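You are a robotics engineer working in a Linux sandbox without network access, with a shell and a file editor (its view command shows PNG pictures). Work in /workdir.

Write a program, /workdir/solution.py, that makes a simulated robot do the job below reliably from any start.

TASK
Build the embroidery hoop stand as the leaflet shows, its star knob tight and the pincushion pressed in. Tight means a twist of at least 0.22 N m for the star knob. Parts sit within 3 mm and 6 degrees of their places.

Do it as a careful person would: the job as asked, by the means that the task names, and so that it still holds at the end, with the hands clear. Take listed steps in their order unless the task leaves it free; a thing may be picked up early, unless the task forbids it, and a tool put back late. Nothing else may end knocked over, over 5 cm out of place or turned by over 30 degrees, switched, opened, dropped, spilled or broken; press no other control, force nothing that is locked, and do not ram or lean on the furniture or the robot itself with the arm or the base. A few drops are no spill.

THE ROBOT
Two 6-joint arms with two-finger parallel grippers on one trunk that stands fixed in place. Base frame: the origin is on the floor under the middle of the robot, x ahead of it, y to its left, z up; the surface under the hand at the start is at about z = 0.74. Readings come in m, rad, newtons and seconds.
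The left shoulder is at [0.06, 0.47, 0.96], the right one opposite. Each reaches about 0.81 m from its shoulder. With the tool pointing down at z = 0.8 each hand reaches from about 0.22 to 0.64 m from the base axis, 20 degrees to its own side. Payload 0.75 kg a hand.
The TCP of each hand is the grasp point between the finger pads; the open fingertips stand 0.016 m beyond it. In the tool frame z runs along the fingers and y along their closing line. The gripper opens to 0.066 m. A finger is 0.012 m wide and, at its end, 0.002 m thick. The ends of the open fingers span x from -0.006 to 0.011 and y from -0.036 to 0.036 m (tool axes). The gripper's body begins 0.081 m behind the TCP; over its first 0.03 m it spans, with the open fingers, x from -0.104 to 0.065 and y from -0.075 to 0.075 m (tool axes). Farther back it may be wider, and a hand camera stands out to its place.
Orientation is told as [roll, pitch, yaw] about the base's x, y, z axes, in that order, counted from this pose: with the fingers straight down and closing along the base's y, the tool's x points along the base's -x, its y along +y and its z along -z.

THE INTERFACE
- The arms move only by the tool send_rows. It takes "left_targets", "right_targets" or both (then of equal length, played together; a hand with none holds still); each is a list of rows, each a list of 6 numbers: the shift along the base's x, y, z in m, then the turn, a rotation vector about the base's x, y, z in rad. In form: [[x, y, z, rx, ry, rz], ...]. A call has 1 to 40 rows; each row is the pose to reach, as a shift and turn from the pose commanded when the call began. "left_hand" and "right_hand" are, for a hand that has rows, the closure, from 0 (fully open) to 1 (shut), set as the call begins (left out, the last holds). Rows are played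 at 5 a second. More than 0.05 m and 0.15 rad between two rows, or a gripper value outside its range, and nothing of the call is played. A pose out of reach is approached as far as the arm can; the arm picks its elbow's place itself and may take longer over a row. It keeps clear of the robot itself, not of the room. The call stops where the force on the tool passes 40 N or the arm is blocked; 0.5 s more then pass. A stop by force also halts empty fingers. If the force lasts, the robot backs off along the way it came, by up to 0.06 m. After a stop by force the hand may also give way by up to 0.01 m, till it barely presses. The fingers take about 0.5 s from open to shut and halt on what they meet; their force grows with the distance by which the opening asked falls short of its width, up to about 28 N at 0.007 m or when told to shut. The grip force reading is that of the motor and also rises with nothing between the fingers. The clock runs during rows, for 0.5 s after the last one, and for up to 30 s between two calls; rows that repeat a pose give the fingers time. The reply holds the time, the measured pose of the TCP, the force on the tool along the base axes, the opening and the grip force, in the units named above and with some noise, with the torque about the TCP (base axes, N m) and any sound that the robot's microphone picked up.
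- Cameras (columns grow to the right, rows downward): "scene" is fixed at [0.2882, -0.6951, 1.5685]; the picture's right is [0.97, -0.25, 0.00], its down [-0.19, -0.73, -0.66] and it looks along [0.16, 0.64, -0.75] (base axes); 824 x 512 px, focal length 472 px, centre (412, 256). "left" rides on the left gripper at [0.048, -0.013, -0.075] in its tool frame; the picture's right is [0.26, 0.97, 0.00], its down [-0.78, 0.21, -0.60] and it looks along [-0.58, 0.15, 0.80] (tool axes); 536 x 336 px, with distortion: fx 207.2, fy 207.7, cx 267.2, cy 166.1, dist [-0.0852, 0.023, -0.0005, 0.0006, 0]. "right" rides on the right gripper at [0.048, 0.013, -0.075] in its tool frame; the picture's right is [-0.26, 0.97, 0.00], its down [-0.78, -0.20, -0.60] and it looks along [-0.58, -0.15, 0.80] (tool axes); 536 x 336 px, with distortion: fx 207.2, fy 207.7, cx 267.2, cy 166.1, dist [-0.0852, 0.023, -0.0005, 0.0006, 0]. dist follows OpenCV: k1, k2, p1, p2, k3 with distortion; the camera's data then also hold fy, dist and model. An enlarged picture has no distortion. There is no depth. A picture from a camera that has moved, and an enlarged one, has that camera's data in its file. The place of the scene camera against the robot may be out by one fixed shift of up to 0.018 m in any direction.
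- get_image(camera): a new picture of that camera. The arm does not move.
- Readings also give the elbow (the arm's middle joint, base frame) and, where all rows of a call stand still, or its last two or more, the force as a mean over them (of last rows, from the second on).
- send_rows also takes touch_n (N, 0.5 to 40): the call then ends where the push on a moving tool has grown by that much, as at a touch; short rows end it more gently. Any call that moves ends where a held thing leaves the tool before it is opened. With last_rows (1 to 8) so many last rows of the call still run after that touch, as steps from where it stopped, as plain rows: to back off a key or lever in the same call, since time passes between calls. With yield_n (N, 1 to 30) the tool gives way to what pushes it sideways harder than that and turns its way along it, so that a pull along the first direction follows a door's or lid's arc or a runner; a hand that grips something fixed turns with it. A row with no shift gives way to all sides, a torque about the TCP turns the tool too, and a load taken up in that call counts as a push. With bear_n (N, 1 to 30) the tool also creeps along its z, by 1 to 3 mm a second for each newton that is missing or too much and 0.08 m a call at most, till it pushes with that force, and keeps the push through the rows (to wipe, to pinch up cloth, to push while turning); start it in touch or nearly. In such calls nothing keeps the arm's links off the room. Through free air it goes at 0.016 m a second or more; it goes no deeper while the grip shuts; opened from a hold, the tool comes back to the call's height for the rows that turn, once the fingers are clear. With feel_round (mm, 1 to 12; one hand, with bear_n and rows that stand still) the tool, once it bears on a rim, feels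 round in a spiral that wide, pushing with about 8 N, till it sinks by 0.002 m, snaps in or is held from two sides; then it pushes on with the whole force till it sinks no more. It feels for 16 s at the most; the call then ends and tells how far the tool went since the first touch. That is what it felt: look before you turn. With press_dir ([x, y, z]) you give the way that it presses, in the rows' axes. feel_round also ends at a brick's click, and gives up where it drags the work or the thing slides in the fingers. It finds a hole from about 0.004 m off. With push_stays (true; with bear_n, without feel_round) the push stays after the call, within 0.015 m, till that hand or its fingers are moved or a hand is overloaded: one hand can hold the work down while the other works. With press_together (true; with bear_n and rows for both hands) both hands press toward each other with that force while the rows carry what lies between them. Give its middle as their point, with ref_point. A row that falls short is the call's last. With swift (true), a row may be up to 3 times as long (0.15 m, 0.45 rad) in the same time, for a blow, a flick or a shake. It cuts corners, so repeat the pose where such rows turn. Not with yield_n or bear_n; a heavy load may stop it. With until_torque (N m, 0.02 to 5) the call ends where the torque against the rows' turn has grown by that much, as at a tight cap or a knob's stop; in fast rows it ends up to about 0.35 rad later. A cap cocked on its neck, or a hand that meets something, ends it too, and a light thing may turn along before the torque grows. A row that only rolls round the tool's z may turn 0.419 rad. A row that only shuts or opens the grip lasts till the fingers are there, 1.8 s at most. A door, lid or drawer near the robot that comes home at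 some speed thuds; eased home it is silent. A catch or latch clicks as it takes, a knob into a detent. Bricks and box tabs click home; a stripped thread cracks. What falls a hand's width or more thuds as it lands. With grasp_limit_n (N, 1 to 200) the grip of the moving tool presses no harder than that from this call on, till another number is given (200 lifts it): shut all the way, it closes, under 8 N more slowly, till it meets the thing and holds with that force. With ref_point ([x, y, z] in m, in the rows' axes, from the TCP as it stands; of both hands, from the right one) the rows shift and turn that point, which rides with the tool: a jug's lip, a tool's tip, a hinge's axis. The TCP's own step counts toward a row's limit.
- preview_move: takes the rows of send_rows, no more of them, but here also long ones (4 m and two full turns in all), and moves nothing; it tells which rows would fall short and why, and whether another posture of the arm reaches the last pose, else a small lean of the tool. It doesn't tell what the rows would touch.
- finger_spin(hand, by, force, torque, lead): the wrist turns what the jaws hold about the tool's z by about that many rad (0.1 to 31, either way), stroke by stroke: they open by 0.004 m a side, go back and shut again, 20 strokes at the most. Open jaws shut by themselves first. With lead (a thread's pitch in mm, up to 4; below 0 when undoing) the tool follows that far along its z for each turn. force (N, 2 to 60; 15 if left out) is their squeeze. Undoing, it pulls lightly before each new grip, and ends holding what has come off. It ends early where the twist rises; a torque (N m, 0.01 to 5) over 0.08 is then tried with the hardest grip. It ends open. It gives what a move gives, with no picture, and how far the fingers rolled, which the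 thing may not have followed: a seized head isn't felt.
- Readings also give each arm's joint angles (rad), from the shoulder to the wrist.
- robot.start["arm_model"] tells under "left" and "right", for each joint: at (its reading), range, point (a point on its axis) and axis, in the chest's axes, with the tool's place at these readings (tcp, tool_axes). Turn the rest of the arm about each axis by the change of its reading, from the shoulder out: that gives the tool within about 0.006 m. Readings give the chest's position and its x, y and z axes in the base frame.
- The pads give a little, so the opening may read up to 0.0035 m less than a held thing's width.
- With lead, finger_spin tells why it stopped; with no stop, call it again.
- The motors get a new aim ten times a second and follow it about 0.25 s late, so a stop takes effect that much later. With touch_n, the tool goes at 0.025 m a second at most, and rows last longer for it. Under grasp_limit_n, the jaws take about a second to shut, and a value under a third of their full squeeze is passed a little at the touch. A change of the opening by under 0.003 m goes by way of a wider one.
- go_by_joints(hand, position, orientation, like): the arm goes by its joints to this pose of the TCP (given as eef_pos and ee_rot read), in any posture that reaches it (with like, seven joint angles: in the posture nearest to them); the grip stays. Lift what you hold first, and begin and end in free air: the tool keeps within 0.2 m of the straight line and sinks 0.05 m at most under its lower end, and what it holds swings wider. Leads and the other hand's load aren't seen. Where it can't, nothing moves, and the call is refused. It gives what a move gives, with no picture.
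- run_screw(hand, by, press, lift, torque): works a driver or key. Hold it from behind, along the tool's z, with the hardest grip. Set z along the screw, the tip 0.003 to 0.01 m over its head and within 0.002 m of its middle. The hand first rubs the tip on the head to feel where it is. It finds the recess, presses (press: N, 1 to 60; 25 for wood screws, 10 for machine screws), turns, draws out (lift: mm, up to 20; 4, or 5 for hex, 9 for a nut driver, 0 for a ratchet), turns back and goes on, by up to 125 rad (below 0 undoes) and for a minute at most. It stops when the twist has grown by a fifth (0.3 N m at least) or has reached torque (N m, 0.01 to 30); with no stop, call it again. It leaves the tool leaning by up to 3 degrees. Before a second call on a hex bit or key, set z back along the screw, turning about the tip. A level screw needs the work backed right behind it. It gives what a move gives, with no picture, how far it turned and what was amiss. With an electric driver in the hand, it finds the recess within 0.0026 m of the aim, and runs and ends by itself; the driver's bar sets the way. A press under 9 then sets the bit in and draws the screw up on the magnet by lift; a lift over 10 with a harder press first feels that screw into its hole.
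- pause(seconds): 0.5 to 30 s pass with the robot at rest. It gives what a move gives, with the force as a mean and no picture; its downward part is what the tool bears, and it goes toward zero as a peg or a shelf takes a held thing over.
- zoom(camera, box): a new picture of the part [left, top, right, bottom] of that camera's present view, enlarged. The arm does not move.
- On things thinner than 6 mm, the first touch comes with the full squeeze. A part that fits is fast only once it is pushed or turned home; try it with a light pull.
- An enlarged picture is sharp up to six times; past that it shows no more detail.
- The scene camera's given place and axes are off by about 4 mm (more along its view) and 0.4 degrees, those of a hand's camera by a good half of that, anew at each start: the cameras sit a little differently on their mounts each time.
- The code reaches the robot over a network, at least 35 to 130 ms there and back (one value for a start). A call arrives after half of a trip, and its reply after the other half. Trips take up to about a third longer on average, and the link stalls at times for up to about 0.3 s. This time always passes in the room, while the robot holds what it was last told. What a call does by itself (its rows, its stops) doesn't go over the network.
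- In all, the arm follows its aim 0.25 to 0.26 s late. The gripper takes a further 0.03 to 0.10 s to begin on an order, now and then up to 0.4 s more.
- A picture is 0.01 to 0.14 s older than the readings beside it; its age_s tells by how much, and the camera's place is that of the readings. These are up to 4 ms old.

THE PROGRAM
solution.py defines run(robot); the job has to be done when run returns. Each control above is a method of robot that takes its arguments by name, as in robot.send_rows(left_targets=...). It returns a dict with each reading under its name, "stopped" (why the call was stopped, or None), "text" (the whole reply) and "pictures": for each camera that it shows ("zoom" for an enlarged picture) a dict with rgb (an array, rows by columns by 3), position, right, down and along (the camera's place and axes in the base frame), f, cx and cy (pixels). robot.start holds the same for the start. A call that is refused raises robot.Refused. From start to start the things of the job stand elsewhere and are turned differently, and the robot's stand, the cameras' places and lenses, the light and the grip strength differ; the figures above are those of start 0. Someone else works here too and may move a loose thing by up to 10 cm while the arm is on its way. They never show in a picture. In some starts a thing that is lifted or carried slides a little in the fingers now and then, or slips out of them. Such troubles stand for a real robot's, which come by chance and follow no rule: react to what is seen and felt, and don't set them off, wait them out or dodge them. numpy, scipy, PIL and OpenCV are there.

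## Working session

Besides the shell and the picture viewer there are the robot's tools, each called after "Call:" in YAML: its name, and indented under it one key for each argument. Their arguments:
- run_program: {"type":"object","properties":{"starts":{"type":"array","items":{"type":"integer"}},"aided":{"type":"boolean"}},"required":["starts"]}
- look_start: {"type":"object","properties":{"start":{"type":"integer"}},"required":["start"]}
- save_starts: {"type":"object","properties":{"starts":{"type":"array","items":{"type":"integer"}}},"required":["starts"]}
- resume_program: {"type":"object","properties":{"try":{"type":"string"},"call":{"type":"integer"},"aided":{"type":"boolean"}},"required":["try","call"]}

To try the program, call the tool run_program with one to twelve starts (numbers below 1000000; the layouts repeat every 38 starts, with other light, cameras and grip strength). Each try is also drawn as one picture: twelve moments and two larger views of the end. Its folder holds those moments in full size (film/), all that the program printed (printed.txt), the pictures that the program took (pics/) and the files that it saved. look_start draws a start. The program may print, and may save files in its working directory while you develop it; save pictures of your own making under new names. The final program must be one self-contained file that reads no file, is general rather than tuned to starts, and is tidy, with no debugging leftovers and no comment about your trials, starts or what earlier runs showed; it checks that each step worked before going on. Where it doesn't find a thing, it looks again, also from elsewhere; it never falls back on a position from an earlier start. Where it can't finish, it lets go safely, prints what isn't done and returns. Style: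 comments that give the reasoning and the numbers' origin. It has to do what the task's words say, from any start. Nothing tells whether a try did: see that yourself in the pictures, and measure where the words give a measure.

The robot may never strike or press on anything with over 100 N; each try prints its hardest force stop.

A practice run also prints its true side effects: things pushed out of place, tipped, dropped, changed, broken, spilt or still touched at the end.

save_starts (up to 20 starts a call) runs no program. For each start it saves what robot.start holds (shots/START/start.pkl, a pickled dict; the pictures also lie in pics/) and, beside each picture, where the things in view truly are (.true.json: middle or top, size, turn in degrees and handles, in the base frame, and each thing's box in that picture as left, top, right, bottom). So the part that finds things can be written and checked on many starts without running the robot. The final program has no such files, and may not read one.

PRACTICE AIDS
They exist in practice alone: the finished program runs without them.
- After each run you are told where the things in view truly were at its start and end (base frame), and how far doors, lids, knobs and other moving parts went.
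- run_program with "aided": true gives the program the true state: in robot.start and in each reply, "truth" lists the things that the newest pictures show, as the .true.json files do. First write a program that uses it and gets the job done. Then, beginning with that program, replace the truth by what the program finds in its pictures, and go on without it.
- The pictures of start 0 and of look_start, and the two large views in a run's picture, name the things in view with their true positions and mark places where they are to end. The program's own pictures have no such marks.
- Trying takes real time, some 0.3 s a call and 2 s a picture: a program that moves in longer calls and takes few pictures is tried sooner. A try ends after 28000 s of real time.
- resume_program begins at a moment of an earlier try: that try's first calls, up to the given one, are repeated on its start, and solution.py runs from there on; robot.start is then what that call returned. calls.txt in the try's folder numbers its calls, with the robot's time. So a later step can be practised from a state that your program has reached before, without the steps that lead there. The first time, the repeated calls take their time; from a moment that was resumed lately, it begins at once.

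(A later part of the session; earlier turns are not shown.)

```bash
cd /workdir; cat src/k_job.py
```

```text
# ---------------------------------------------------------------- the job

LEGS = ["first leg", "second leg", "third leg", "fourth leg"]
STEPS = ["spool", "pincushion", "pincushion pressed", "column", "dark arm", "pale arm", "washer", "knob",
         "knob tight", "arms square", *LEGS, "inner hoop", "outer hoop"]  # in the leaflet's order
PATIENCE = 24  # moves and recoveries for one step; clearing the way for the base can take a dozen
PRESS = 20  # N; the pincushion's peg takes about 12
BEARING = 8  # N on the knob, so that its thread catches and the base's feet grip the table
PITCH = 1.25 * MM / (2 * np.pi)  # per rad, of the stud's M8 thread
ASKEW = 1.8 * DEG  # of the cross arms, which puts the legs 2 mm from their places
TIGHT = 0.29  # N m: the 0.22 asked for, and three times the noise in the mean of two readings


class LegTops(Seat):
    """The inner hoop's seat, which goes by how the four legs stand."""

    span = LEG_CIRCLE * MM

    def __init__(self, base, legs):
        super().__init__(base, 0, [10])
        self.legs = legs

    @property
    def T(self):
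        tops = np.array([carry(leg.T, EZ * 92 * MM) for leg in self.legs])
        spokes = (tops - tops.mean(0)) @ [1, 1j, 0]
        return upright(tops.mean(0) - EZ * 10 * MM, np.angle((spokes ** 4).sum()) / 4)


class Builder(Handler):
    """The steps of the leaflet."""

    def __init__(self, robot):
        super().__init__(robot)
        self.done = {}  # the part of each step that has been seen to be done
        self.attempts = collections.Counter()
        self.base = self.berth = self.legs = None
        self.twists = []  # what the wrist has read after each bit of turning the knob

    @property
    def undone(self):
        return [step for step in STEPS if step not in self.done]

    def the(self, name):
        return next(body for body in self.things + self.astray if body.name == name)

    def seat(self, name):
        base, inner = self.base, self.the("inner hoop")
        return {
            "spool": Seat(base, (*PIN, 24), [30]),
            "pincushion": Seat(base, (*SOCKET, 14.7), [9.3], slack=5),
            "column": Seat(base, (*POST, 24), [67, 49]),
            "dark arm": Seat(base, (*POST, 60), [31, 13]),
            "pale arm": Seat(self.the("dark arm"), 0, [24, 14, 7], np.pi / 2),
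            "washer": Seat(base, (*POST, 74), [17.2]),
            "knob": Seat(base, (*POST, 87.8), [4]),  # where its thread meets the stud's
            "knob tight": Seat(base, (*POST, 80)),
            "inner hoop": LegTops(base, self.legs),
            # Its clamp goes to the base's long side by the pincushion. Let go any
            # lower, and the inner fingertip would wedge between the two hoops.
            "outer hoop": Seat(inner, (0, 0, 3), [14], yaw_of(base.T) - yaw_of(inner.T), short=10.5),
        }[name]

    def leg_holes(self):
        return [Seat(self.the(arm), (x, 0, 3), [TENONS["leg"]])
                for arm in ("dark arm", "pale arm") for x in (LEG_CIRCLE, -LEG_CIRCLE)]

    def homes(self, name):
        """A part that slips out over its seat may well drop home."""
        seats = [] if self.base is None or name in SLABS else self.leg_holes() if name == "leg" else [self.seat(name)]
        return super().homes(name) + [seat.T for seat in seats]

    def next_leg(self):
        """The free hole farthest from the hand that brings the legs, so that none stands in its way, and a leg for it."""
        placed = [self.done[step] for step in LEGS if step in self.done]
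        legs = [leg for leg in self.legs if leg not in placed]
        holes = [hole for hole in self.leg_holes() if all(length(self.offset(leg, hole)[:3]) > 20 * MM for leg in placed)]
        for leg, hole in itertools.product(legs, holes):
            if self.seated(leg, hole):
                return leg, hole
        board = self.holes[0][0]
        shoulder = min((hand.shoulder for hand in self.hands), key=lambda at: length(at - board.centre))
        hole = max(holes, key=lambda hole: length(hole.T[:3, 3] - shoulder))
        begun = [leg for leg in legs if leg.parent not in (None, board) or leg in self.strays()]
        return min(begun or legs, key=lambda leg: self.plan(leg, hole).cost), hole

    def fit(self, step):
        """One move of a part towards its seat; the step is done if it is then seen to sit there."""
        part, seat = self.next_leg() if step in LEGS else (self.the(step), self.seat(step))
        self.attempts[step] += 1
        if self.seated(part, seat):  # it has dropped home, or the last look was cut short
            self.look_over(part, seat)
        else:
            self.carry_out(part, self.plan(part, seat, REGRIP_COST * self.attempts[step]), seat)
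        if self.seated(part, seat):
            if part.name != "leg":  # only the legs can lean
                level = upright(seat.T[:3, 3], yaw_of(part.T))
                part.attach(seat.parent, shifted(level, (part.centre - carry(level, part.shape.centre)) * [1, 1, 0]))
            part.attach(seat.parent)
            self.done[step] = part

    def seated(self, part, seat):
        """Pins, posts and rims centre a part to a millimetre once it is down, so height and turn are what count."""
        home = nearest_alike(part, seat.T, part.T)
        shift, turned = part.centre - carry(home, part.shape.centre), twist_between(home, part.T)[3:]
        return (part.parent not in self.hands and length(shift[:2]) < 4.5 * MM and -10 * MM < shift[2] < seat.slack
                and length(turned[:2]) * part.shape.high[0] < 2.5 * MM and abs(turned[2]) < 4.5 * DEG)

    def press_in(self, cushion):
        """Press the pincushion down, then pull by 7 mm: if it is fast, the base comes along."""
        move, seat = self.plan_hold(cushion), self.seat("pincushion")
        hand, force = move.hand, min(PRESS + 7 * self.attempts["pincushion pressed"], 34)  # the arm stops at 40 N
        #D log('== press', force, move.cost, hand.name, 'tilt %.0f' % (tilt_of(move.grip.hold @ pose(DOWN)) / DEG), 'call', self.robot.calls, 't', self.robot.t)
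        self.pinch(cushion, move)
        home, resting = hand.T, hand.q
        self.spot(hand, self.joint_points(cushion, seat, 0))
        hand.push(force)
        self.attempts["pincushion pressed"] += 1
        cushion.attach(hand, hand.T @ inverse(home) @ cushion.T)
        try:
            hand.line(shifted(home, 7 * MM * EZ), 3 * MM)
            #D log('     pulled', (hand.T - home)[:3, 3] / MM, hand.reply[hand.name + '_wrist_force'])
            gap = self.watch(cushion, seat, wide=True, play=spread(1.5, 1, 0.7, 2))[2]
        finally:
            #D log('     base', tilt_of(self.base.T) / DEG, (self.base.T[2, 3] - TABLE_Z) / MM)
            cushion.attach(self.base, seat.T)
            self.settle(self.base)
            hand.drive([hand.q, resting])
        self.let_go(hand, cushion)
        if gap < 2 * MM:
            self.done["pincushion pressed"] = cushion

    def stroke(self, hand):
        """Turn the knob as far as the wrist goes, and tell whether it came tight on the way.

        The twist builds up over the last 1.5 rad, and soon after that the fingers ride
        off the lobes. So read it bit by bit, and more often once it rises.
        """
        start, turned, step = hand.q, 0, 0.15
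        while turned < STROKE - start[5] - 0.01:
            step = min(step, STROKE - start[5] - turned)
            hand.twist(start + turned * ROLL, step, BEARING)
            turned += step
            if hand.width < SPINNING.width - 8 * MM:
                raise Trouble("the fingers have slid off the knob")
            self.twists.append(hand.torque())
            # Most of the way the knob turns freely, so the median is the wrist's own friction.
            excess = np.array(self.twists[-2:]) - np.median(self.twists)
            #D log('     twist q6 %.0f' % (hand.q[5] / MM), 'tq %.0f' % (hand.torque() * 100), 'F', hand.reply[hand.name + '_wrist_force'], (hand.T - self.the('knob').T)[:3, 3] / MM, 'w %.1f' % (hand.width / MM), 't', self.robot.t)
            if excess.mean() > TIGHT:
                print(f"The knob withstands {excess.mean():.2f} N m.")
                return True
            step = 0.15 if excess[-1] > 0.06 else 0.55
        return False

    def tighten(self, knob):
        """One stroke on the knob, of the eight that its thread takes. It is tight if the washer is what stops it."""
        move, seat = self.plan_spin(knob), self.seat("knob tight")
        hand = move.hand
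        #D log('== tighten', move.cost, hand.name, 'height %.1f' % (self.offset(knob, seat)[2] / MM), 'call', self.robot.calls, 't', self.robot.t)
        if move.cost == np.inf:
            self.berth = None
            return
        if self.arms_apart(hand, move.pick) < 0.08:  # the camera swings round with the wrist
            self.retire(self.other(hand))
        self.pinch(knob, move)
        gripped, wound = hand.T, hand.q[5]
        tight = self.stroke(hand)
        hand.drive([hand.q])
        turned = hand.q[5] - wound
        knob.attach(self.base, knob.T @ upright(-min(PITCH * turned, self.offset(knob, seat)[2]) * EZ, -turned))
        self.base.local = shifted(self.base.T, (hand.T - gripped)[:3, 3] * [1, 1, 0])  # it creeps with the fingers
        self.let_go(hand, knob)
        if tight:
            self.spot(hand, self.joint_points(knob, seat, 0))
            if self.check(knob, seat, lying(3, 4))[2] < seat.slack:
                self.done["knob tight"] = knob
            knob.attach(self.base, upright((*seat.T[:2, 3], knob.T[2, 3]), yaw_of(knob.T)))

    def square_up(self, arm):
        """The knob's last turn drags the cross arms round within their play on the post: ease them back by the upper one."""

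        def skews():
            return np.angle(np.exp([4j * (yaw_of(part.T) - yaw_of(self.base.T)) for part in (arm.parent, arm)])) / 4

        move = self.plan_hold(arm)
        #D log('== square', skews() / DEG, move.cost, move.hand.name, 'tilt %.0f' % (tilt_of(move.grip.hold @ pose(DOWN)) / DEG), 'call', self.robot.calls, 't', self.robot.t)
        self.attempts["arms square"] += 1
        if np.abs(skews()).max() < ASKEW or move.cost == np.inf or self.attempts["arms square"] > 3:
            self.done["arms square"] = arm  # their play is well within the 6 degrees that are allowed
            return
        hand, axis = move.hand, self.seat("washer").T
        self.pinch(arm, move)
        turned = axis @ upright(0, 1 * DEG - skews()[1]) @ inverse(axis)  # the lower arm trails by a degree or two
        hand.drive([hand.by_wrist(hand.joints_for(turned @ hand.T), TIPS)[0]] * 15)  # they yield slowly
        #D log('     eased', hand.reply[hand.name + '_wrist_force'], hand.torque())
        self.let_go(hand, arm)
        self.spot(hand, self.joint_points(self.the("knob"), self.seat("knob tight"), 0))
        self.watch(self.the("knob"), self.seat("knob tight"), True, lying(3, 4))

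    def drag(self, goal):
        """Slide the base to the goal, by its post or by the highest part on that."""
        base = self.base
        handle = next((self.done[step] for step in ("pale arm", "dark arm", "column") if step in self.done), base)
        move = self.plan_hold(handle, goal @ inverse(base.T))
        hand = move.hand
        #D log('== drag', move.cost, hand.name, 'tilt %.0f' % (tilt_of(move.grip.hold @ pose(DOWN)) / DEG), 'call', self.robot.calls, 't', self.robot.t)
        if move.cost == np.inf:  # then build on where it stands, as far as that goes
            self.berth = base.points
            return
        self.pinch(handle, move)
        held, lag = inverse(hand.T) @ base.T, np.zeros(3)
        self.subject = base
        for _ in range(4):  # its friction holds the soft arm back by a centimetre
            hand.line(shifted(goal @ inverse(held), lag), 6 * MM)
            base.local = hand.T @ held
            self.settle(base)
            short = (goal - base.T)[:3, 3]
            #D log('   dragged', twist_between(goal, base.T) / spread(1, 1), hand.reply[hand.name + '_wrist_force'])
            if length(short) < 4 * MM:
                break
            lag += 0.7 * short
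        self.berth = carry(goal, base.shape.points)
        self.let_go(hand, base)
        self.glance(hand, handle)

    def strays(self, step=""):
        """The parts that are in a hand or lie loose on the base, but for those of this step."""
        loose = [part for part in self.things if part.parent is None and part.name not in SLABS
                 and (np.abs(carry(inverse(self.base.T), part.centre)) < self.base.shape.high)[:2].all()]
        return [part for part in [hand.held for hand in self.hands if hand.held] + loose if part.name not in step]

    def fetch_base(self):
        """One move towards having the base within reach: take a part out of its way, or drag it there."""
        path, crowded = self.plan_slide(self.base, "knob tight" in self.undone)
        if length(path[-1].points - self.base.points).max() < 4 * MM:
            self.berth = self.base.points
            return
        for part in self.strays() + crowded:
            # The leaflet shows these two in one picture, so they may go on at once.
            if part.name in ("spool", "pincushion") and self.plan(part, self.seat(part.name), np.inf).cost < 6:
                return self.fit(part.name)
            move = self.plan_aside(part, path)
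            if move.cost < np.inf or overturned(part) or self.hemmed_in(part):
                return self.carry_out(part, move)
        self.drag(path[-1].T)

    def advance(self, step):
        if self.berth is None or length(self.base.points - self.berth).max() > 15 * MM:
            self.fetch_base()
        elif strays := self.strays(step):
            self.carry_out(strays[0], self.plan_aside(strays[0], [self.base]))
        elif step == "pincushion pressed":
            self.press_in(self.the("pincushion"))
        elif step == "knob tight":
            self.tighten(self.the("knob"))
        elif step == "arms square":
            self.square_up(self.the("pale arm"))
        else:
            self.fit(step)

    def build(self):
        """Work at the first step that is not done; one whose part has come off the stand is not done any more."""
        self.base = self.subject = self.the("base")
        self.legs = self.all("leg")
        moves, trouble = collections.Counter(), None
        while self.undone:
            step = self.undone[0]
            moves[step] += 1
            if moves[step] > PATIENCE:
                raise Lost(f"the step '{step}' keeps failing")
            try:
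                if trouble:
                    self.recover(trouble)
                else:
                    self.advance(step)
                trouble = None
            except Trouble as error:
                #D log('TROUBLE', error, 't', self.robot.t)
                trouble = trouble or error
            self.done = {step: part for step, part in self.done.items() if self.base in part.chain()}

    def stand_down(self):
        """Put down what is still held, and take the hands away."""
        for hand in self.hands:
            with contextlib.suppress(Trouble, Lost, self.robot.Refused):
                if hand.held and hand.holds():
                    self.carry_out(hand.held, self.plan_aside(hand.held, ()))
            with contextlib.suppress(Trouble, self.robot.Refused):
                hand.held = None
                hand.set_jaws(hand.width + 14 * MM)
                self.retire(hand)


def run(robot):
    builder = Builder(robot)
    try:
        builder.take_stock()
        builder.build()
        print("The stand is built.")
    except (Trouble, Lost, robot.Refused) as error:
        print(f"Giving up, as {error}. Not done: {', '.join(builder.undone)}.")
    finally:
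        builder.stand_down()
```

```bash
cd /workdir; cat src/j_work.py
```

```text
# ---------------------------------------------------------------- handling

class Handler(Planner):
    """Picks things up, sets them down and fits them on, going by what the hands' cameras see."""

    def __init__(self, robot):
        super().__init__(robot)
        self.subject = None  # the thing that a hand last went for

    def offset(self, part, seat):
        """The twist from the seat to where the part is."""
        return twist_between(nearest_alike(part, seat.T, part.T), part.T)

    def find_lobes(self, part, views):
        """If the part is the knob, turn it to where its five lobes are seen."""
        before = part.local

        def share(local):
            part.local = local
            return Fit(views, [part], {part: spread(1, 0.3, 2)}, self.blockers, (2.5, 1.2, 0.8)).support(part)[0]

        if part.name == "knob":
            part.local = max((before @ upright(0, yaw * DEG) for yaw in range(0, 72, 8)), key=share)

    def glance(self, hand, part):
        """Look at a part, and at what carries it, with the hand that is about to take it."""
        root = part.chain()[-1]
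        family, before, radius = self.family(root), root.local, root.shape.radius
        points = np.vstack([root.points, part.points])
        view = self.snap(hand.camera, root.centre + (points - root.centre) * (1 + 12 * MM / radius))
        sigma = 3 * MM / radius / DEG
        doubt = spread(2, 0.2, sigma, 0.3) if tilt_of(root.T) < 1 * DEG else spread(2, sigma / 2)
        search([view], family, root, doubt * 1.5, self.blockers)
        if part is not root:
            self.find_lobes(part, [view])
        fit = Fit([view], family, {hand: hand.uncertainty(hand.q), root: doubt}, self.blockers, (2.5, 1.2, 0.6), {root: before})
        #D show(fit, [view], ''); log('   glance', part.name, np.array(fit.support(*family) + fit.support(part)) * [100, 1, 100, 1], 'drift', twist_between(hand.truly(hand.q, hand.errors), hand.T) / spread(1, 1), 'moved', twist_between(before, root.local) / spread(1, 1))
        # Two things that bear each other out need not be as plain as one alone.
        for body, seen in ((root, family), (part, [part])):
            if fit.support(*seen)[0] < body.plain * (1 if part is root else 0.7):
                root.local = before
                raise Moved(body)
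        hand.believe()

    def hover(self, hand, part, tool, openings):
        """Bring the fingers to just short of this pose at the part, as far open as there is room for.

        Gives the pose as corrected by a last look.
        """
        self.subject = part
        hold, out = inverse(part.T) @ tool, way_out(tool)
        clear = (part.points @ out).max() - carry(tool, TIPS) @ out + 12 * MM
        self.travel(hand, hand.raised(shifted(tool, out * clear), 15 * MM), **hand.jaws(OPEN))
        self.glance(hand, part)
        tool = nearest_alike(part, part.T, tool @ inverse(hold)) @ hold
        room = np.array([self.clearance(tool[None], gripper_skin(round(width / MM) + 3), self.standing(part))[0]
                         for width in openings])
        opening = openings[room > min(room.max() - 0.1 * MM, 0)].max()
        hand.line(shifted(tool, out * clear), **hand.jaws(opening))
        hand.line(shifted(tool, out * 5 * MM))
        return tool

    def pinch(self, part, move):
        """Shut the jaws on the part. Gives the tool pose that was aimed at."""
        hand = move.hand
        tool = self.hover(hand, part, move.pick, move.grip.opening + np.array([0, 4, 8, 12]) * MM)
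        beyond, slack = 0, min(1.2 * MM + 0.05 * np.ptp(part.points[:, 2]), 4 * MM)
        for _ in range(3):
            hand.approach(tool, TIPS, beyond)
            miss = twist_between(tool, hand.T)
            #D log('   at grip', miss / spread(1, 1), 'open %.0f' % (hand.width / MM))
            if length(miss[:2]) < 2 * MM and abs(miss[2]) < slack:
                break
            beyond = np.clip(beyond + 0.5 * miss[2], 0, 3 * MM)
        self.shut(part, move, tool)
        return tool

    def shut(self, part, move, tool):
        hand = move.hand
        self.fumbles.append(tool)
        if length((hand.T - tool)[:3, 3]) > 5 * MM:
            raise Trouble(f"the fingers do not get round the {part.name}")
        hand.set_jaws(0)
        #D log('   gripped %.1f of %.1f' % (hand.width / MM, move.grip.width / MM), twist_between(tool, hand.T) / spread(1, 1), 't', hand.reply['time_s'])
        if not 0.9 * move.grip.width - 3.5 * MM < hand.width < move.grip.widest + 3 * MM:  # the pads give
            raise Trouble(f"the jaws shut to {hand.width / MM:.0f} mm on the {part.name}")
        self.fumbles.pop()

    def draw_out(self, hand):
        """What has rolled under the cross arms has to come out sideways before it is lifted."""
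        part, others = hand.held, self.standing()
        roof = [body for body in others if body.name.endswith("arm") and body.parent and body.T[2, 3] > part.centre[2]]
        for shift in sorted(grid(*[np.arange(-80, 81, 10) * MM] * 2, [4 * MM]), key=length):
            sideways, up = np.linspace(4 * MM * EZ, shift, 5)[1:], shift + np.arange(0, 60, 8)[:, None] * MM * EZ
            if all(gaps(part.shape, shifted(part.T, up), body).min() > MM for body in roof):
                if not shift[:2].any():
                    return
                if self.clearance(shifted(hand.T, sideways), self.skin(hand), others).min() > -2 * MM \
                        and hand.strain(shifted(hand.T, sideways)).max() < np.inf:
                    return hand.follow(shifted(hand.T, sideways))

    def pick(self, part, move):
        self.hold(part, move, self.pinch(part, move))
        self.draw_out(move.hand)
        move.hand.rise(25 * MM, 6 * MM)

    def hold(self, part, move, tool):
        """Let the part ride in the hand that has shut on it at about this tool pose."""
        hand, meant = move.hand, inverse(tool) @ part.T
        hand.held, hand.grip = part, move.grip
        part.attach(hand)
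        part.local = shifted(part.local, (meant - part.local)[1, 3] * EY)  # the jaws centre it

    def face(self, taker, part):
        """Find a hand against the part in the other one. Against the black gripper that can fail: then the joints must do."""
        before, giver = taker.local, part.parent
        views = [self.snap(hand.camera, part.centre + 1.8 * (part.points - part.centre)) for hand in (giver, taker)]
        self.single_out(part, views[:1])
        seen, doubt = [part] + giver.tips + taker.tips, 1.5 * taker.uncertainty(taker.q)
        search(views, seen, taker, doubt, self.blockers, (6, 3, 3, 1.5, 0.8))
        fit = Fit(views, seen, {taker: doubt, part: spread(1.5, 2)}, self.blockers, (2.5, 1.2, 0.6))
        #D show(fit, views, ''); log('   face', fit.support(*seen, view=views[1]), fit.support(part), twist_between(before, taker.T) / spread(1, 1), doubt / spread(1, 1))
        if fit.support(*seen, view=views[1])[0] < 0.35:
            taker.local = before
        taker.believe()

    def hand_over(self, part, giving, taking):
        """Lift a part, and pass it from hand to hand."""
        giver, taker = giving.hand, taking.hand
        #D log('== hand over', part.name, giver.name, giving.cost, 'call', self.robot.calls, 't', self.robot.t)
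        if giver.held is None:
            self.pick(part, giving)
        meant = giving.put @ part.local
        self.retire(taker)
        self.fly(giver, self.route(giver, giving.put))
        self.fly(taker, self.route(taker, taking.pick @ BACK_OFF), **taker.jaws(OPEN))
        self.face(taker, part)
        tool = nearest_alike(part, part.T, meant) @ inverse(meant) @ taking.pick
        taker.line(tool, 6 * MM)
        #D log('   at grip', twist_between(tool, taker.T) / spread(1, 1))
        self.shut(part, taking, tool)
        self.hold(part, taking, tool)
        giver.held = None
        giver.set_jaws(OPEN)
        giver.line(giver.T @ BACK_OFF)
        self.retire(giver)

    def let_go(self, hand, part):
        hand.set_jaws(hand.width + 14 * MM)
        top = max(body.points[:, 2].max() for body in self.family(part))
        hand.rise(top - carry(hand.T, TIPS)[2] + 15 * MM)

    def release(self, hand, onto=None):
        part, hand.held = hand.held, None
        part.attach(onto)
        self.let_go(hand, part)

    def spot(self, hand, points):
        """Bring the other hand's camera to where it sees the points from the side."""
        spotter, middle = self.other(hand), points.mean(0)
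        towards = np.arctan2(*(middle - spotter.shoulder)[1::-1])
        tools = [spotter.viewing(middle, towards + aside * DEG, tilt * DEG, distance)
                 for aside in range(-60, 61, 20) for tilt in (23, 38, 51) for distance in (0.2, 0.26, 0.32)]
        sight = carry(inverse(spotter.T), middle) - spotter.camera.local[:3, 3]
        if sight @ SIGHT > max(0.9 * length(sight), 0.17):  # it may stay where it is
            tools.append(spotter.T)
        tools = np.array(tools)
        eyes = (tools @ spotter.camera.local)[:, :3, 3]
        ways = unit(eyes - middle)
        cost = spotter.strain(tools) + 3 * length(eyes - middle) + ways[:, 2] \
            + (ways @ unit(hand.camera.T[:3, 3] - middle)) ** 2 + 0.3 * (length(eyes - spotter.camera.T[:3, 3]) > MM)
        cost[self.clearance(tools, gripper_skin(66), self.standing()) < 15 * MM] = np.inf
        best, least = None, np.inf
        for i in np.argsort(cost):
            if cost[i] < least and min(self.arms_apart(spotter, tools[i], shifted(hand.T, -drop * EZ)) for drop in (0, 0.07)) > 20 * MM:
                hidden = hidden_from(eyes[i], points, self.standing() + hand.pieces).mean()
                if cost[i] + 2 * hidden < least:
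                    best, least = tools[i], cost[i] + 2 * hidden
        #D log('   spot %.2f' % least, best is not None and (best @ spotter.camera.local)[:3, 3] - middle)
        if best is None:
            raise Trouble("there is no place to watch from")
        if length(twist_between(best, spotter.T)) > 1e-6:
            if self.leeway(spotter, self.route(spotter, best)) < -10 * MM:
                self.retire(spotter)
            self.fly(spotter, self.route(spotter, best), **spotter.jaws(OPEN))

    def joint_points(self, part, seat, height):
        """Points round the lower end of the part, this high over its seat, and round what it is about to meet."""
        points = carry(seat.T, part.shape.points[part.shape.points[:, 2] < 25 * MM][::3]) + height * EZ
        return np.vstack([points + 10 * MM * EZ, points - 20 * MM * EZ])

    def single_out(self, part, views):
        """Search ever more widely for a part, until it is plainly seen."""
        self.find_lobes(part, views)
        before, best = part.local, (-1, None)
        for size in (2, 5, 10):
            sigma = spread(size, size * MM / min(part.shape.radius, 0.04) / DEG)
            if size > 2 and part.parent in self.hands:
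                sigma *= [1, 0.2, 1, 0.2, 1, 0.2]  # between the pads it can only slide and swing
            part.local = before
            search(views, [part], part, sigma, self.blockers, (3, 3, 2, 1.5, 0.8, 0.5)[2 * (size == 2):])
            share = Fit(views, [part], {part: spread(1.5, 3)}, self.blockers, (1.5, 0.8)).support(part)[0]
            if share > best[0] + 0.05:
                best = share, part.local
            if share > part.plain:
                break
        part.local = best[1]

    def watch(self, part, seat, wide=False, play=lying(1.5, 0.7)):
        """Find the part against what carries its seat, with both hands' cameras; play is how that may have shifted.

        A wide look also makes sure that all that is built so far is still in place.
        """
        ground = seat.chain()[-1]
        built = [body for body in self.family(ground) if body is not part]
        before = {body: body.local for body in (ground, part, *self.hands)}
        points = np.vstack([ground.points, part.points]) if wide else self.joint_points(part, seat, self.offset(part, seat)[2])
        points = np.vstack([points, points.mean(0) + grid(*[(-30 * MM, 30 * MM)] * 3)])
        views = [self.snap(hand.camera, points) for hand in self.hands]
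        free = {hand: hand.uncertainty(hand.q) if wide else spread(0.8, 0.15) for hand in self.hands} | {ground: play}
        search(views, built, ground, play * (2.5 if wide else 1.5), self.blockers)
        for hand, view in zip(self.hands, views) if wide else ():
            search([view], built, hand, free[hand], self.blockers, (2, 1.5, 0.8))
        fit = Fit(views, built, free, self.blockers, (2.5, 1.2, 0.6), before)
        if fit.support(*built)[0] < 0.75 * ground.plain:
            #D show(fit, views, ''); log('   ground lost', wide, fit.support(*built))
            for body, local in before.items():
                body.local = local
            if wide:
                raise Moved(ground)
            return self.watch(part, seat, True, 2 * play)
        self.single_out(part, views)
        free |= {body: spread(0.4, 0.7, 1.5, 0.15) for body in built[1:]} | {part: spread(1.5, 2)}
        fit = Fit(views, built + [part], free, self.blockers, (2, 1.2, 0.8, 0.5), before | {b: b.home for b in built[1:]})
        #D show(fit, views, ''); log('   watch', 'WIDE' * wide, 'off', self.offset(part, seat) / spread(1, 1), 'sup', np.array([fit.support(*b, view=v)[0] for b in ([part], built) for v in views]), 'slid %.1f' % (length(twist_between(before[ground], ground.local)[:3]) / MM), *['LOW %s %d/%d' % (b.name, 100 * fit.support(b)[0], fit.support(b)[1]) for b in built if fit.support(b)[0] < .5 and fit.support(b)[1] > 12], 'drift', *[twist_between(h.truly(h.q, h.errors), h.T)[:3] / MM for h in self.hands])
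        for hand in self.hands:
            hand.believe()
        if fit.support(part)[0] < part.plain * (0.45 if part.parent in self.hands else 0.65):  # black fingers hide edges
            part.local = before[part]
            raise Moved(part)
        for body in built[1:] if wide and ground.name == "base" else ():
            share, visible = fit.support(body)
            if (0.55 * body.plain - share) * visible > 5:
                raise Moved(body)
        return self.offset(part, seat)

    def over(self, hand, seat, height):
        """The tool pose that holds the part this high straight above its seat."""
        return shifted(nearest_alike(hand.held, seat.T, hand.held.T), height * EZ) @ inverse(hand.held.local)

    def sink(self, hand, seat, height):
        """Let the part down along what guides it, in steps, as each millimetre past a jam adds a newton."""
        part, jams = hand.held, 0
        while jams < 2 and (above := self.offset(part, seat)[2] - height) > 2.5 * MM:
            goal = shifted(hand.T, -above / np.ceil(above / (11 * MM)) * EZ)
            hand.line(goal, 6 * MM)
            #D self.tell('sink %.1f' % (height / MM), hand, seat)
            if (hand.T - goal)[2, 3] > 2.5 * MM:
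                hand.wriggle(hand.by_wrist(hand.joints_for(goal), TIPS)[0], TIPS, 3 * MM)
                #D self.tell('sink wriggle', hand, seat)
                jams += 1

    def next_gate(self, part, seat):
        """The highest gate that the part has not passed, if any."""
        offset = self.offset(part, seat)
        return next((gate for gate in seat.gates if offset[2] + seat.span * length(offset[3:5]) > gate - 2.2 * MM), None)

    def pass_gate(self, hand, seat, gate, lowest, feeling):
        """Try to get the held part past a tip or into a rim: aim and push; if it rests on the edge, rub it about."""
        part, mouth, height = hand.held, hand.held.local[:3, 3], gate - 0.5 * MM
        self.sink(hand, seat, gate + 5 * MM)
        pressing = hand.approach(self.over(hand, seat, height), mouth, beyond=min(height - lowest, 5 * MM))
        #D self.tell('peck %.1f' % (gate / MM), hand, seat)
        if self.next_gate(part, seat) == gate:
            hand.wriggle(pressing, mouth, 3 * MM)
            #D self.tell('wriggle', hand, seat)
        if self.next_gate(part, seat) == gate and feeling and part.name not in FOLDS:  # its 8 N would swing those
            hand.feel_round()
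            #D self.tell('felt', hand, seat); log(told(hand.reply))
        if length(self.watch(part, seat)[3:5]) > 2.5 * DEG and self.next_gate(part, seat) == gate:
            hand.rise(8 * MM, 4 * MM)  # pressed askew, it springs back part of the way
            self.watch(part, seat)

    def bring(self, part, move):
        """Bring the held part to just above its first gate, in sight of both hands."""
        hand, seat = move.hand, move.seat
        # The first look is from above the post, as someone may have moved the base meanwhile.
        self.travel(hand, hand.raised(move.put, max(seat.headroom, TABLE_Z + 0.1 - seat.T[2, 3] - seat.short) + 4 * MM))
        self.spot(hand, self.joint_points(part, seat, seat.gates[0]))
        height = self.watch(part, seat, wide=True)[2]
        if length(self.offset(part, seat)[:2]) > 8 * MM:
            hand.line(self.over(hand, seat, max(height, seat.gates[0] + 10 * MM)))
        hand.line(self.over(hand, seat, seat.gates[0] + 5 * MM))
        #D self.tell('hover', hand, seat)
        self.watch(part, seat)

    def insert(self, hand, seat):
        part, tries = hand.held, collections.Counter()
        while tries[None] < 3 and max(tries.values(), default=0) < 7:
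            lowest = seat.short and seat.short + (hand.grip.hold - inverse(part.local))[2, 3]  # more if gripped deeper
            gate = self.next_gate(part, seat)
            tries[gate] += 1
            if gate:
                self.pass_gate(hand, seat, gate, lowest, tries[gate] % 2 == 0)
                continue
            self.sink(hand, seat, lowest)
            # Once it is well past its last gate, it drops home when let go.
            if self.offset(part, seat)[2] < lowest + 2.5 * MM or self.watch(part, seat)[2] < seat.gates[-1] - 4 * MM:
                return
        raise Trouble(f"the {part.name} does not go on")

    def set_down(self, part, move):
        hand = move.hand
        self.travel(hand, hand.raised(move.put, 25 * MM))
        hand.line(self.over(hand, move.seat, -2 * MM), 6 * MM)
        #D self.tell('down', hand, move.seat)
        self.release(hand)
        rest = nearest_alike(part, move.seat.T, part.T)
        part.local = shifted(rest, (part.T - rest)[:3, 3] * [1, 1, 0])

    def shove(self, part, hand, tool, shift, opening=0.0):
        """Set the fingertips down in or on the part, and draw it along."""
        #D log('== shove', part.name, hand.name, shift / MM, 'call', self.robot.calls, 't', self.robot.t)
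        tool = self.hover(hand, part, tool, np.array([opening]))
        pressing = hand.approach(tool, TIPS, lift=7 * MM)
        #D log('   in slot', twist_between(tool, hand.T) / spread(1, 1))
        if (hand.T - tool)[2, 3] > 3 * MM and not opening:
            hand.wriggle(pressing, TIPS, 4 * MM)
        hand.line(shifted(tool, shift + 4 * MM * unit(shift * [1, 1, 0])), 3 * MM)  # the tips have 4 mm of play
        #D log('   shoved', twist_between(tool, hand.T) / spread(1, 1))
        hand.rise(0.04)
        part.local = shifted(part.T, shift)
        self.find_again(part)

    def rescue(self, part, seat):
        """Get a part that has fallen badly to where it can be taken properly."""
        kits = [[part.parent.grip]] if part.parent in self.hands else (rough_grips(part.name, skew) for skew in (0, 25, 45))
        for move in (self.plan_rescue(part, seat, kit) for kit in kits if kit):
            #D log('== rescue', part.name, move.cost, move.grip and move.grip.widest / MM)
            if move.cost < np.inf:
                self.carry_out(part, move)
                return self.find_again(part)
        move = self.plan_roll(part) if part.name in ROLLERS and tilt_of(part.T) > 55 * DEG else NO_CARRY
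        if move.cost == np.inf:
            raise Lost(f"no hand gets the {part.name} to its place")
        self.shove(part, move.hand, move.pick, (move.seat.T - part.T)[:3, 3] - 2 * MM * EZ, move.grip.opening)

    def carry_out(self, part, move, goal=None):
        """Make the move, or if it is too awkward, another one that brings the part nearer to the goal."""
        #D move.hand and log('== carry', part.name, 'cost %.1f' % move.cost, move.hand.name, 'tilt %.0f' % (tilt_of(move.grip.hold @ pose(DOWN)) / DEG), 'from', part.T[:3, 3], 'to', move.seat.T[:3, 3], 'gates' * len(move.seat.gates[:1]), 'call', self.robot.calls, 't', self.robot.t)
        hand, seat = move.hand, move.seat
        if move.cost > 8 and self.hemmed_in(part):
            return self.shove(part, *self.plan_shove(part))
        if move.cost > 20 and (carries := self.plan_handover(part, goal))[0].cost + 10 < move.cost:
            return self.hand_over(part, *carries)
        if move.cost == np.inf:
            return self.rescue(part, goal)
        if hand.held is None:
            self.pick(part, move)
        if seat.parent is None:
            return self.set_down(part, move)
        self.bring(part, move)
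        try:
            self.insert(hand, seat)
        except Trouble:
            if hand.holds():  # else it may well have dropped home
                raise
        self.release(hand, seat.parent)
        self.check(part, seat)

    def check(self, part, seat, play=lying(1.5, 0.7)):
        """Look whether a part has gone home or hangs where it was let go; failing both, look from elsewhere."""
        home = nearest_alike(part, seat.T, part.T)
        for guess in (home, part.T):
            part.attach(seat.parent, guess)
            with contextlib.suppress(Trouble):
                return self.watch(part, seat, True, play)
        part.attach(seat.parent, home)
        return self.look_over(part, seat, 2 * play)

    def look_over(self, part, seat, play=lying(3, 1.4)):
        """Stand back with both hands, and look at a part on its seat and at all that is built."""
        part.attach(seat.parent)
        for hand in self.hands:
            self.spot(hand, self.joint_points(part, seat, 0))
        return self.watch(part, seat, True, play)

    def recover(self, trouble):
        """Get the hands clear, and look for whatever is no longer known to be where it was."""
        for hand in self.hands:
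            if hand.held and not hand.holds():
                hand.held.attach(None)
                hand.held = None
            if hand.held is None:
                hand.set_jaws(hand.width + 14 * MM)
            hand.anchor()
            if hand.T[2, 2] > -0.55 and hand.held is None:  # fingers that lie this flat have to draw back first
                hand.line(hand.T @ BACK_OFF)
                self.retire(hand)
            elif hand.T[2, 3] < TABLE_Z + 0.21:  # else it is above the finished stand already
                hand.rise(0.05)
        lost = trouble.body if isinstance(trouble, Moved) else self.subject.chain()[-1]
        if lost.chain()[-1] not in self.hands:
            self.find_again(lost)
        for hand in self.hands:
            if hand.held and lost.name != "base":  # it needs a fresh grip, or has to wait
                self.carry_out(hand.held, self.plan_aside(hand.held, self.all("base")))
```

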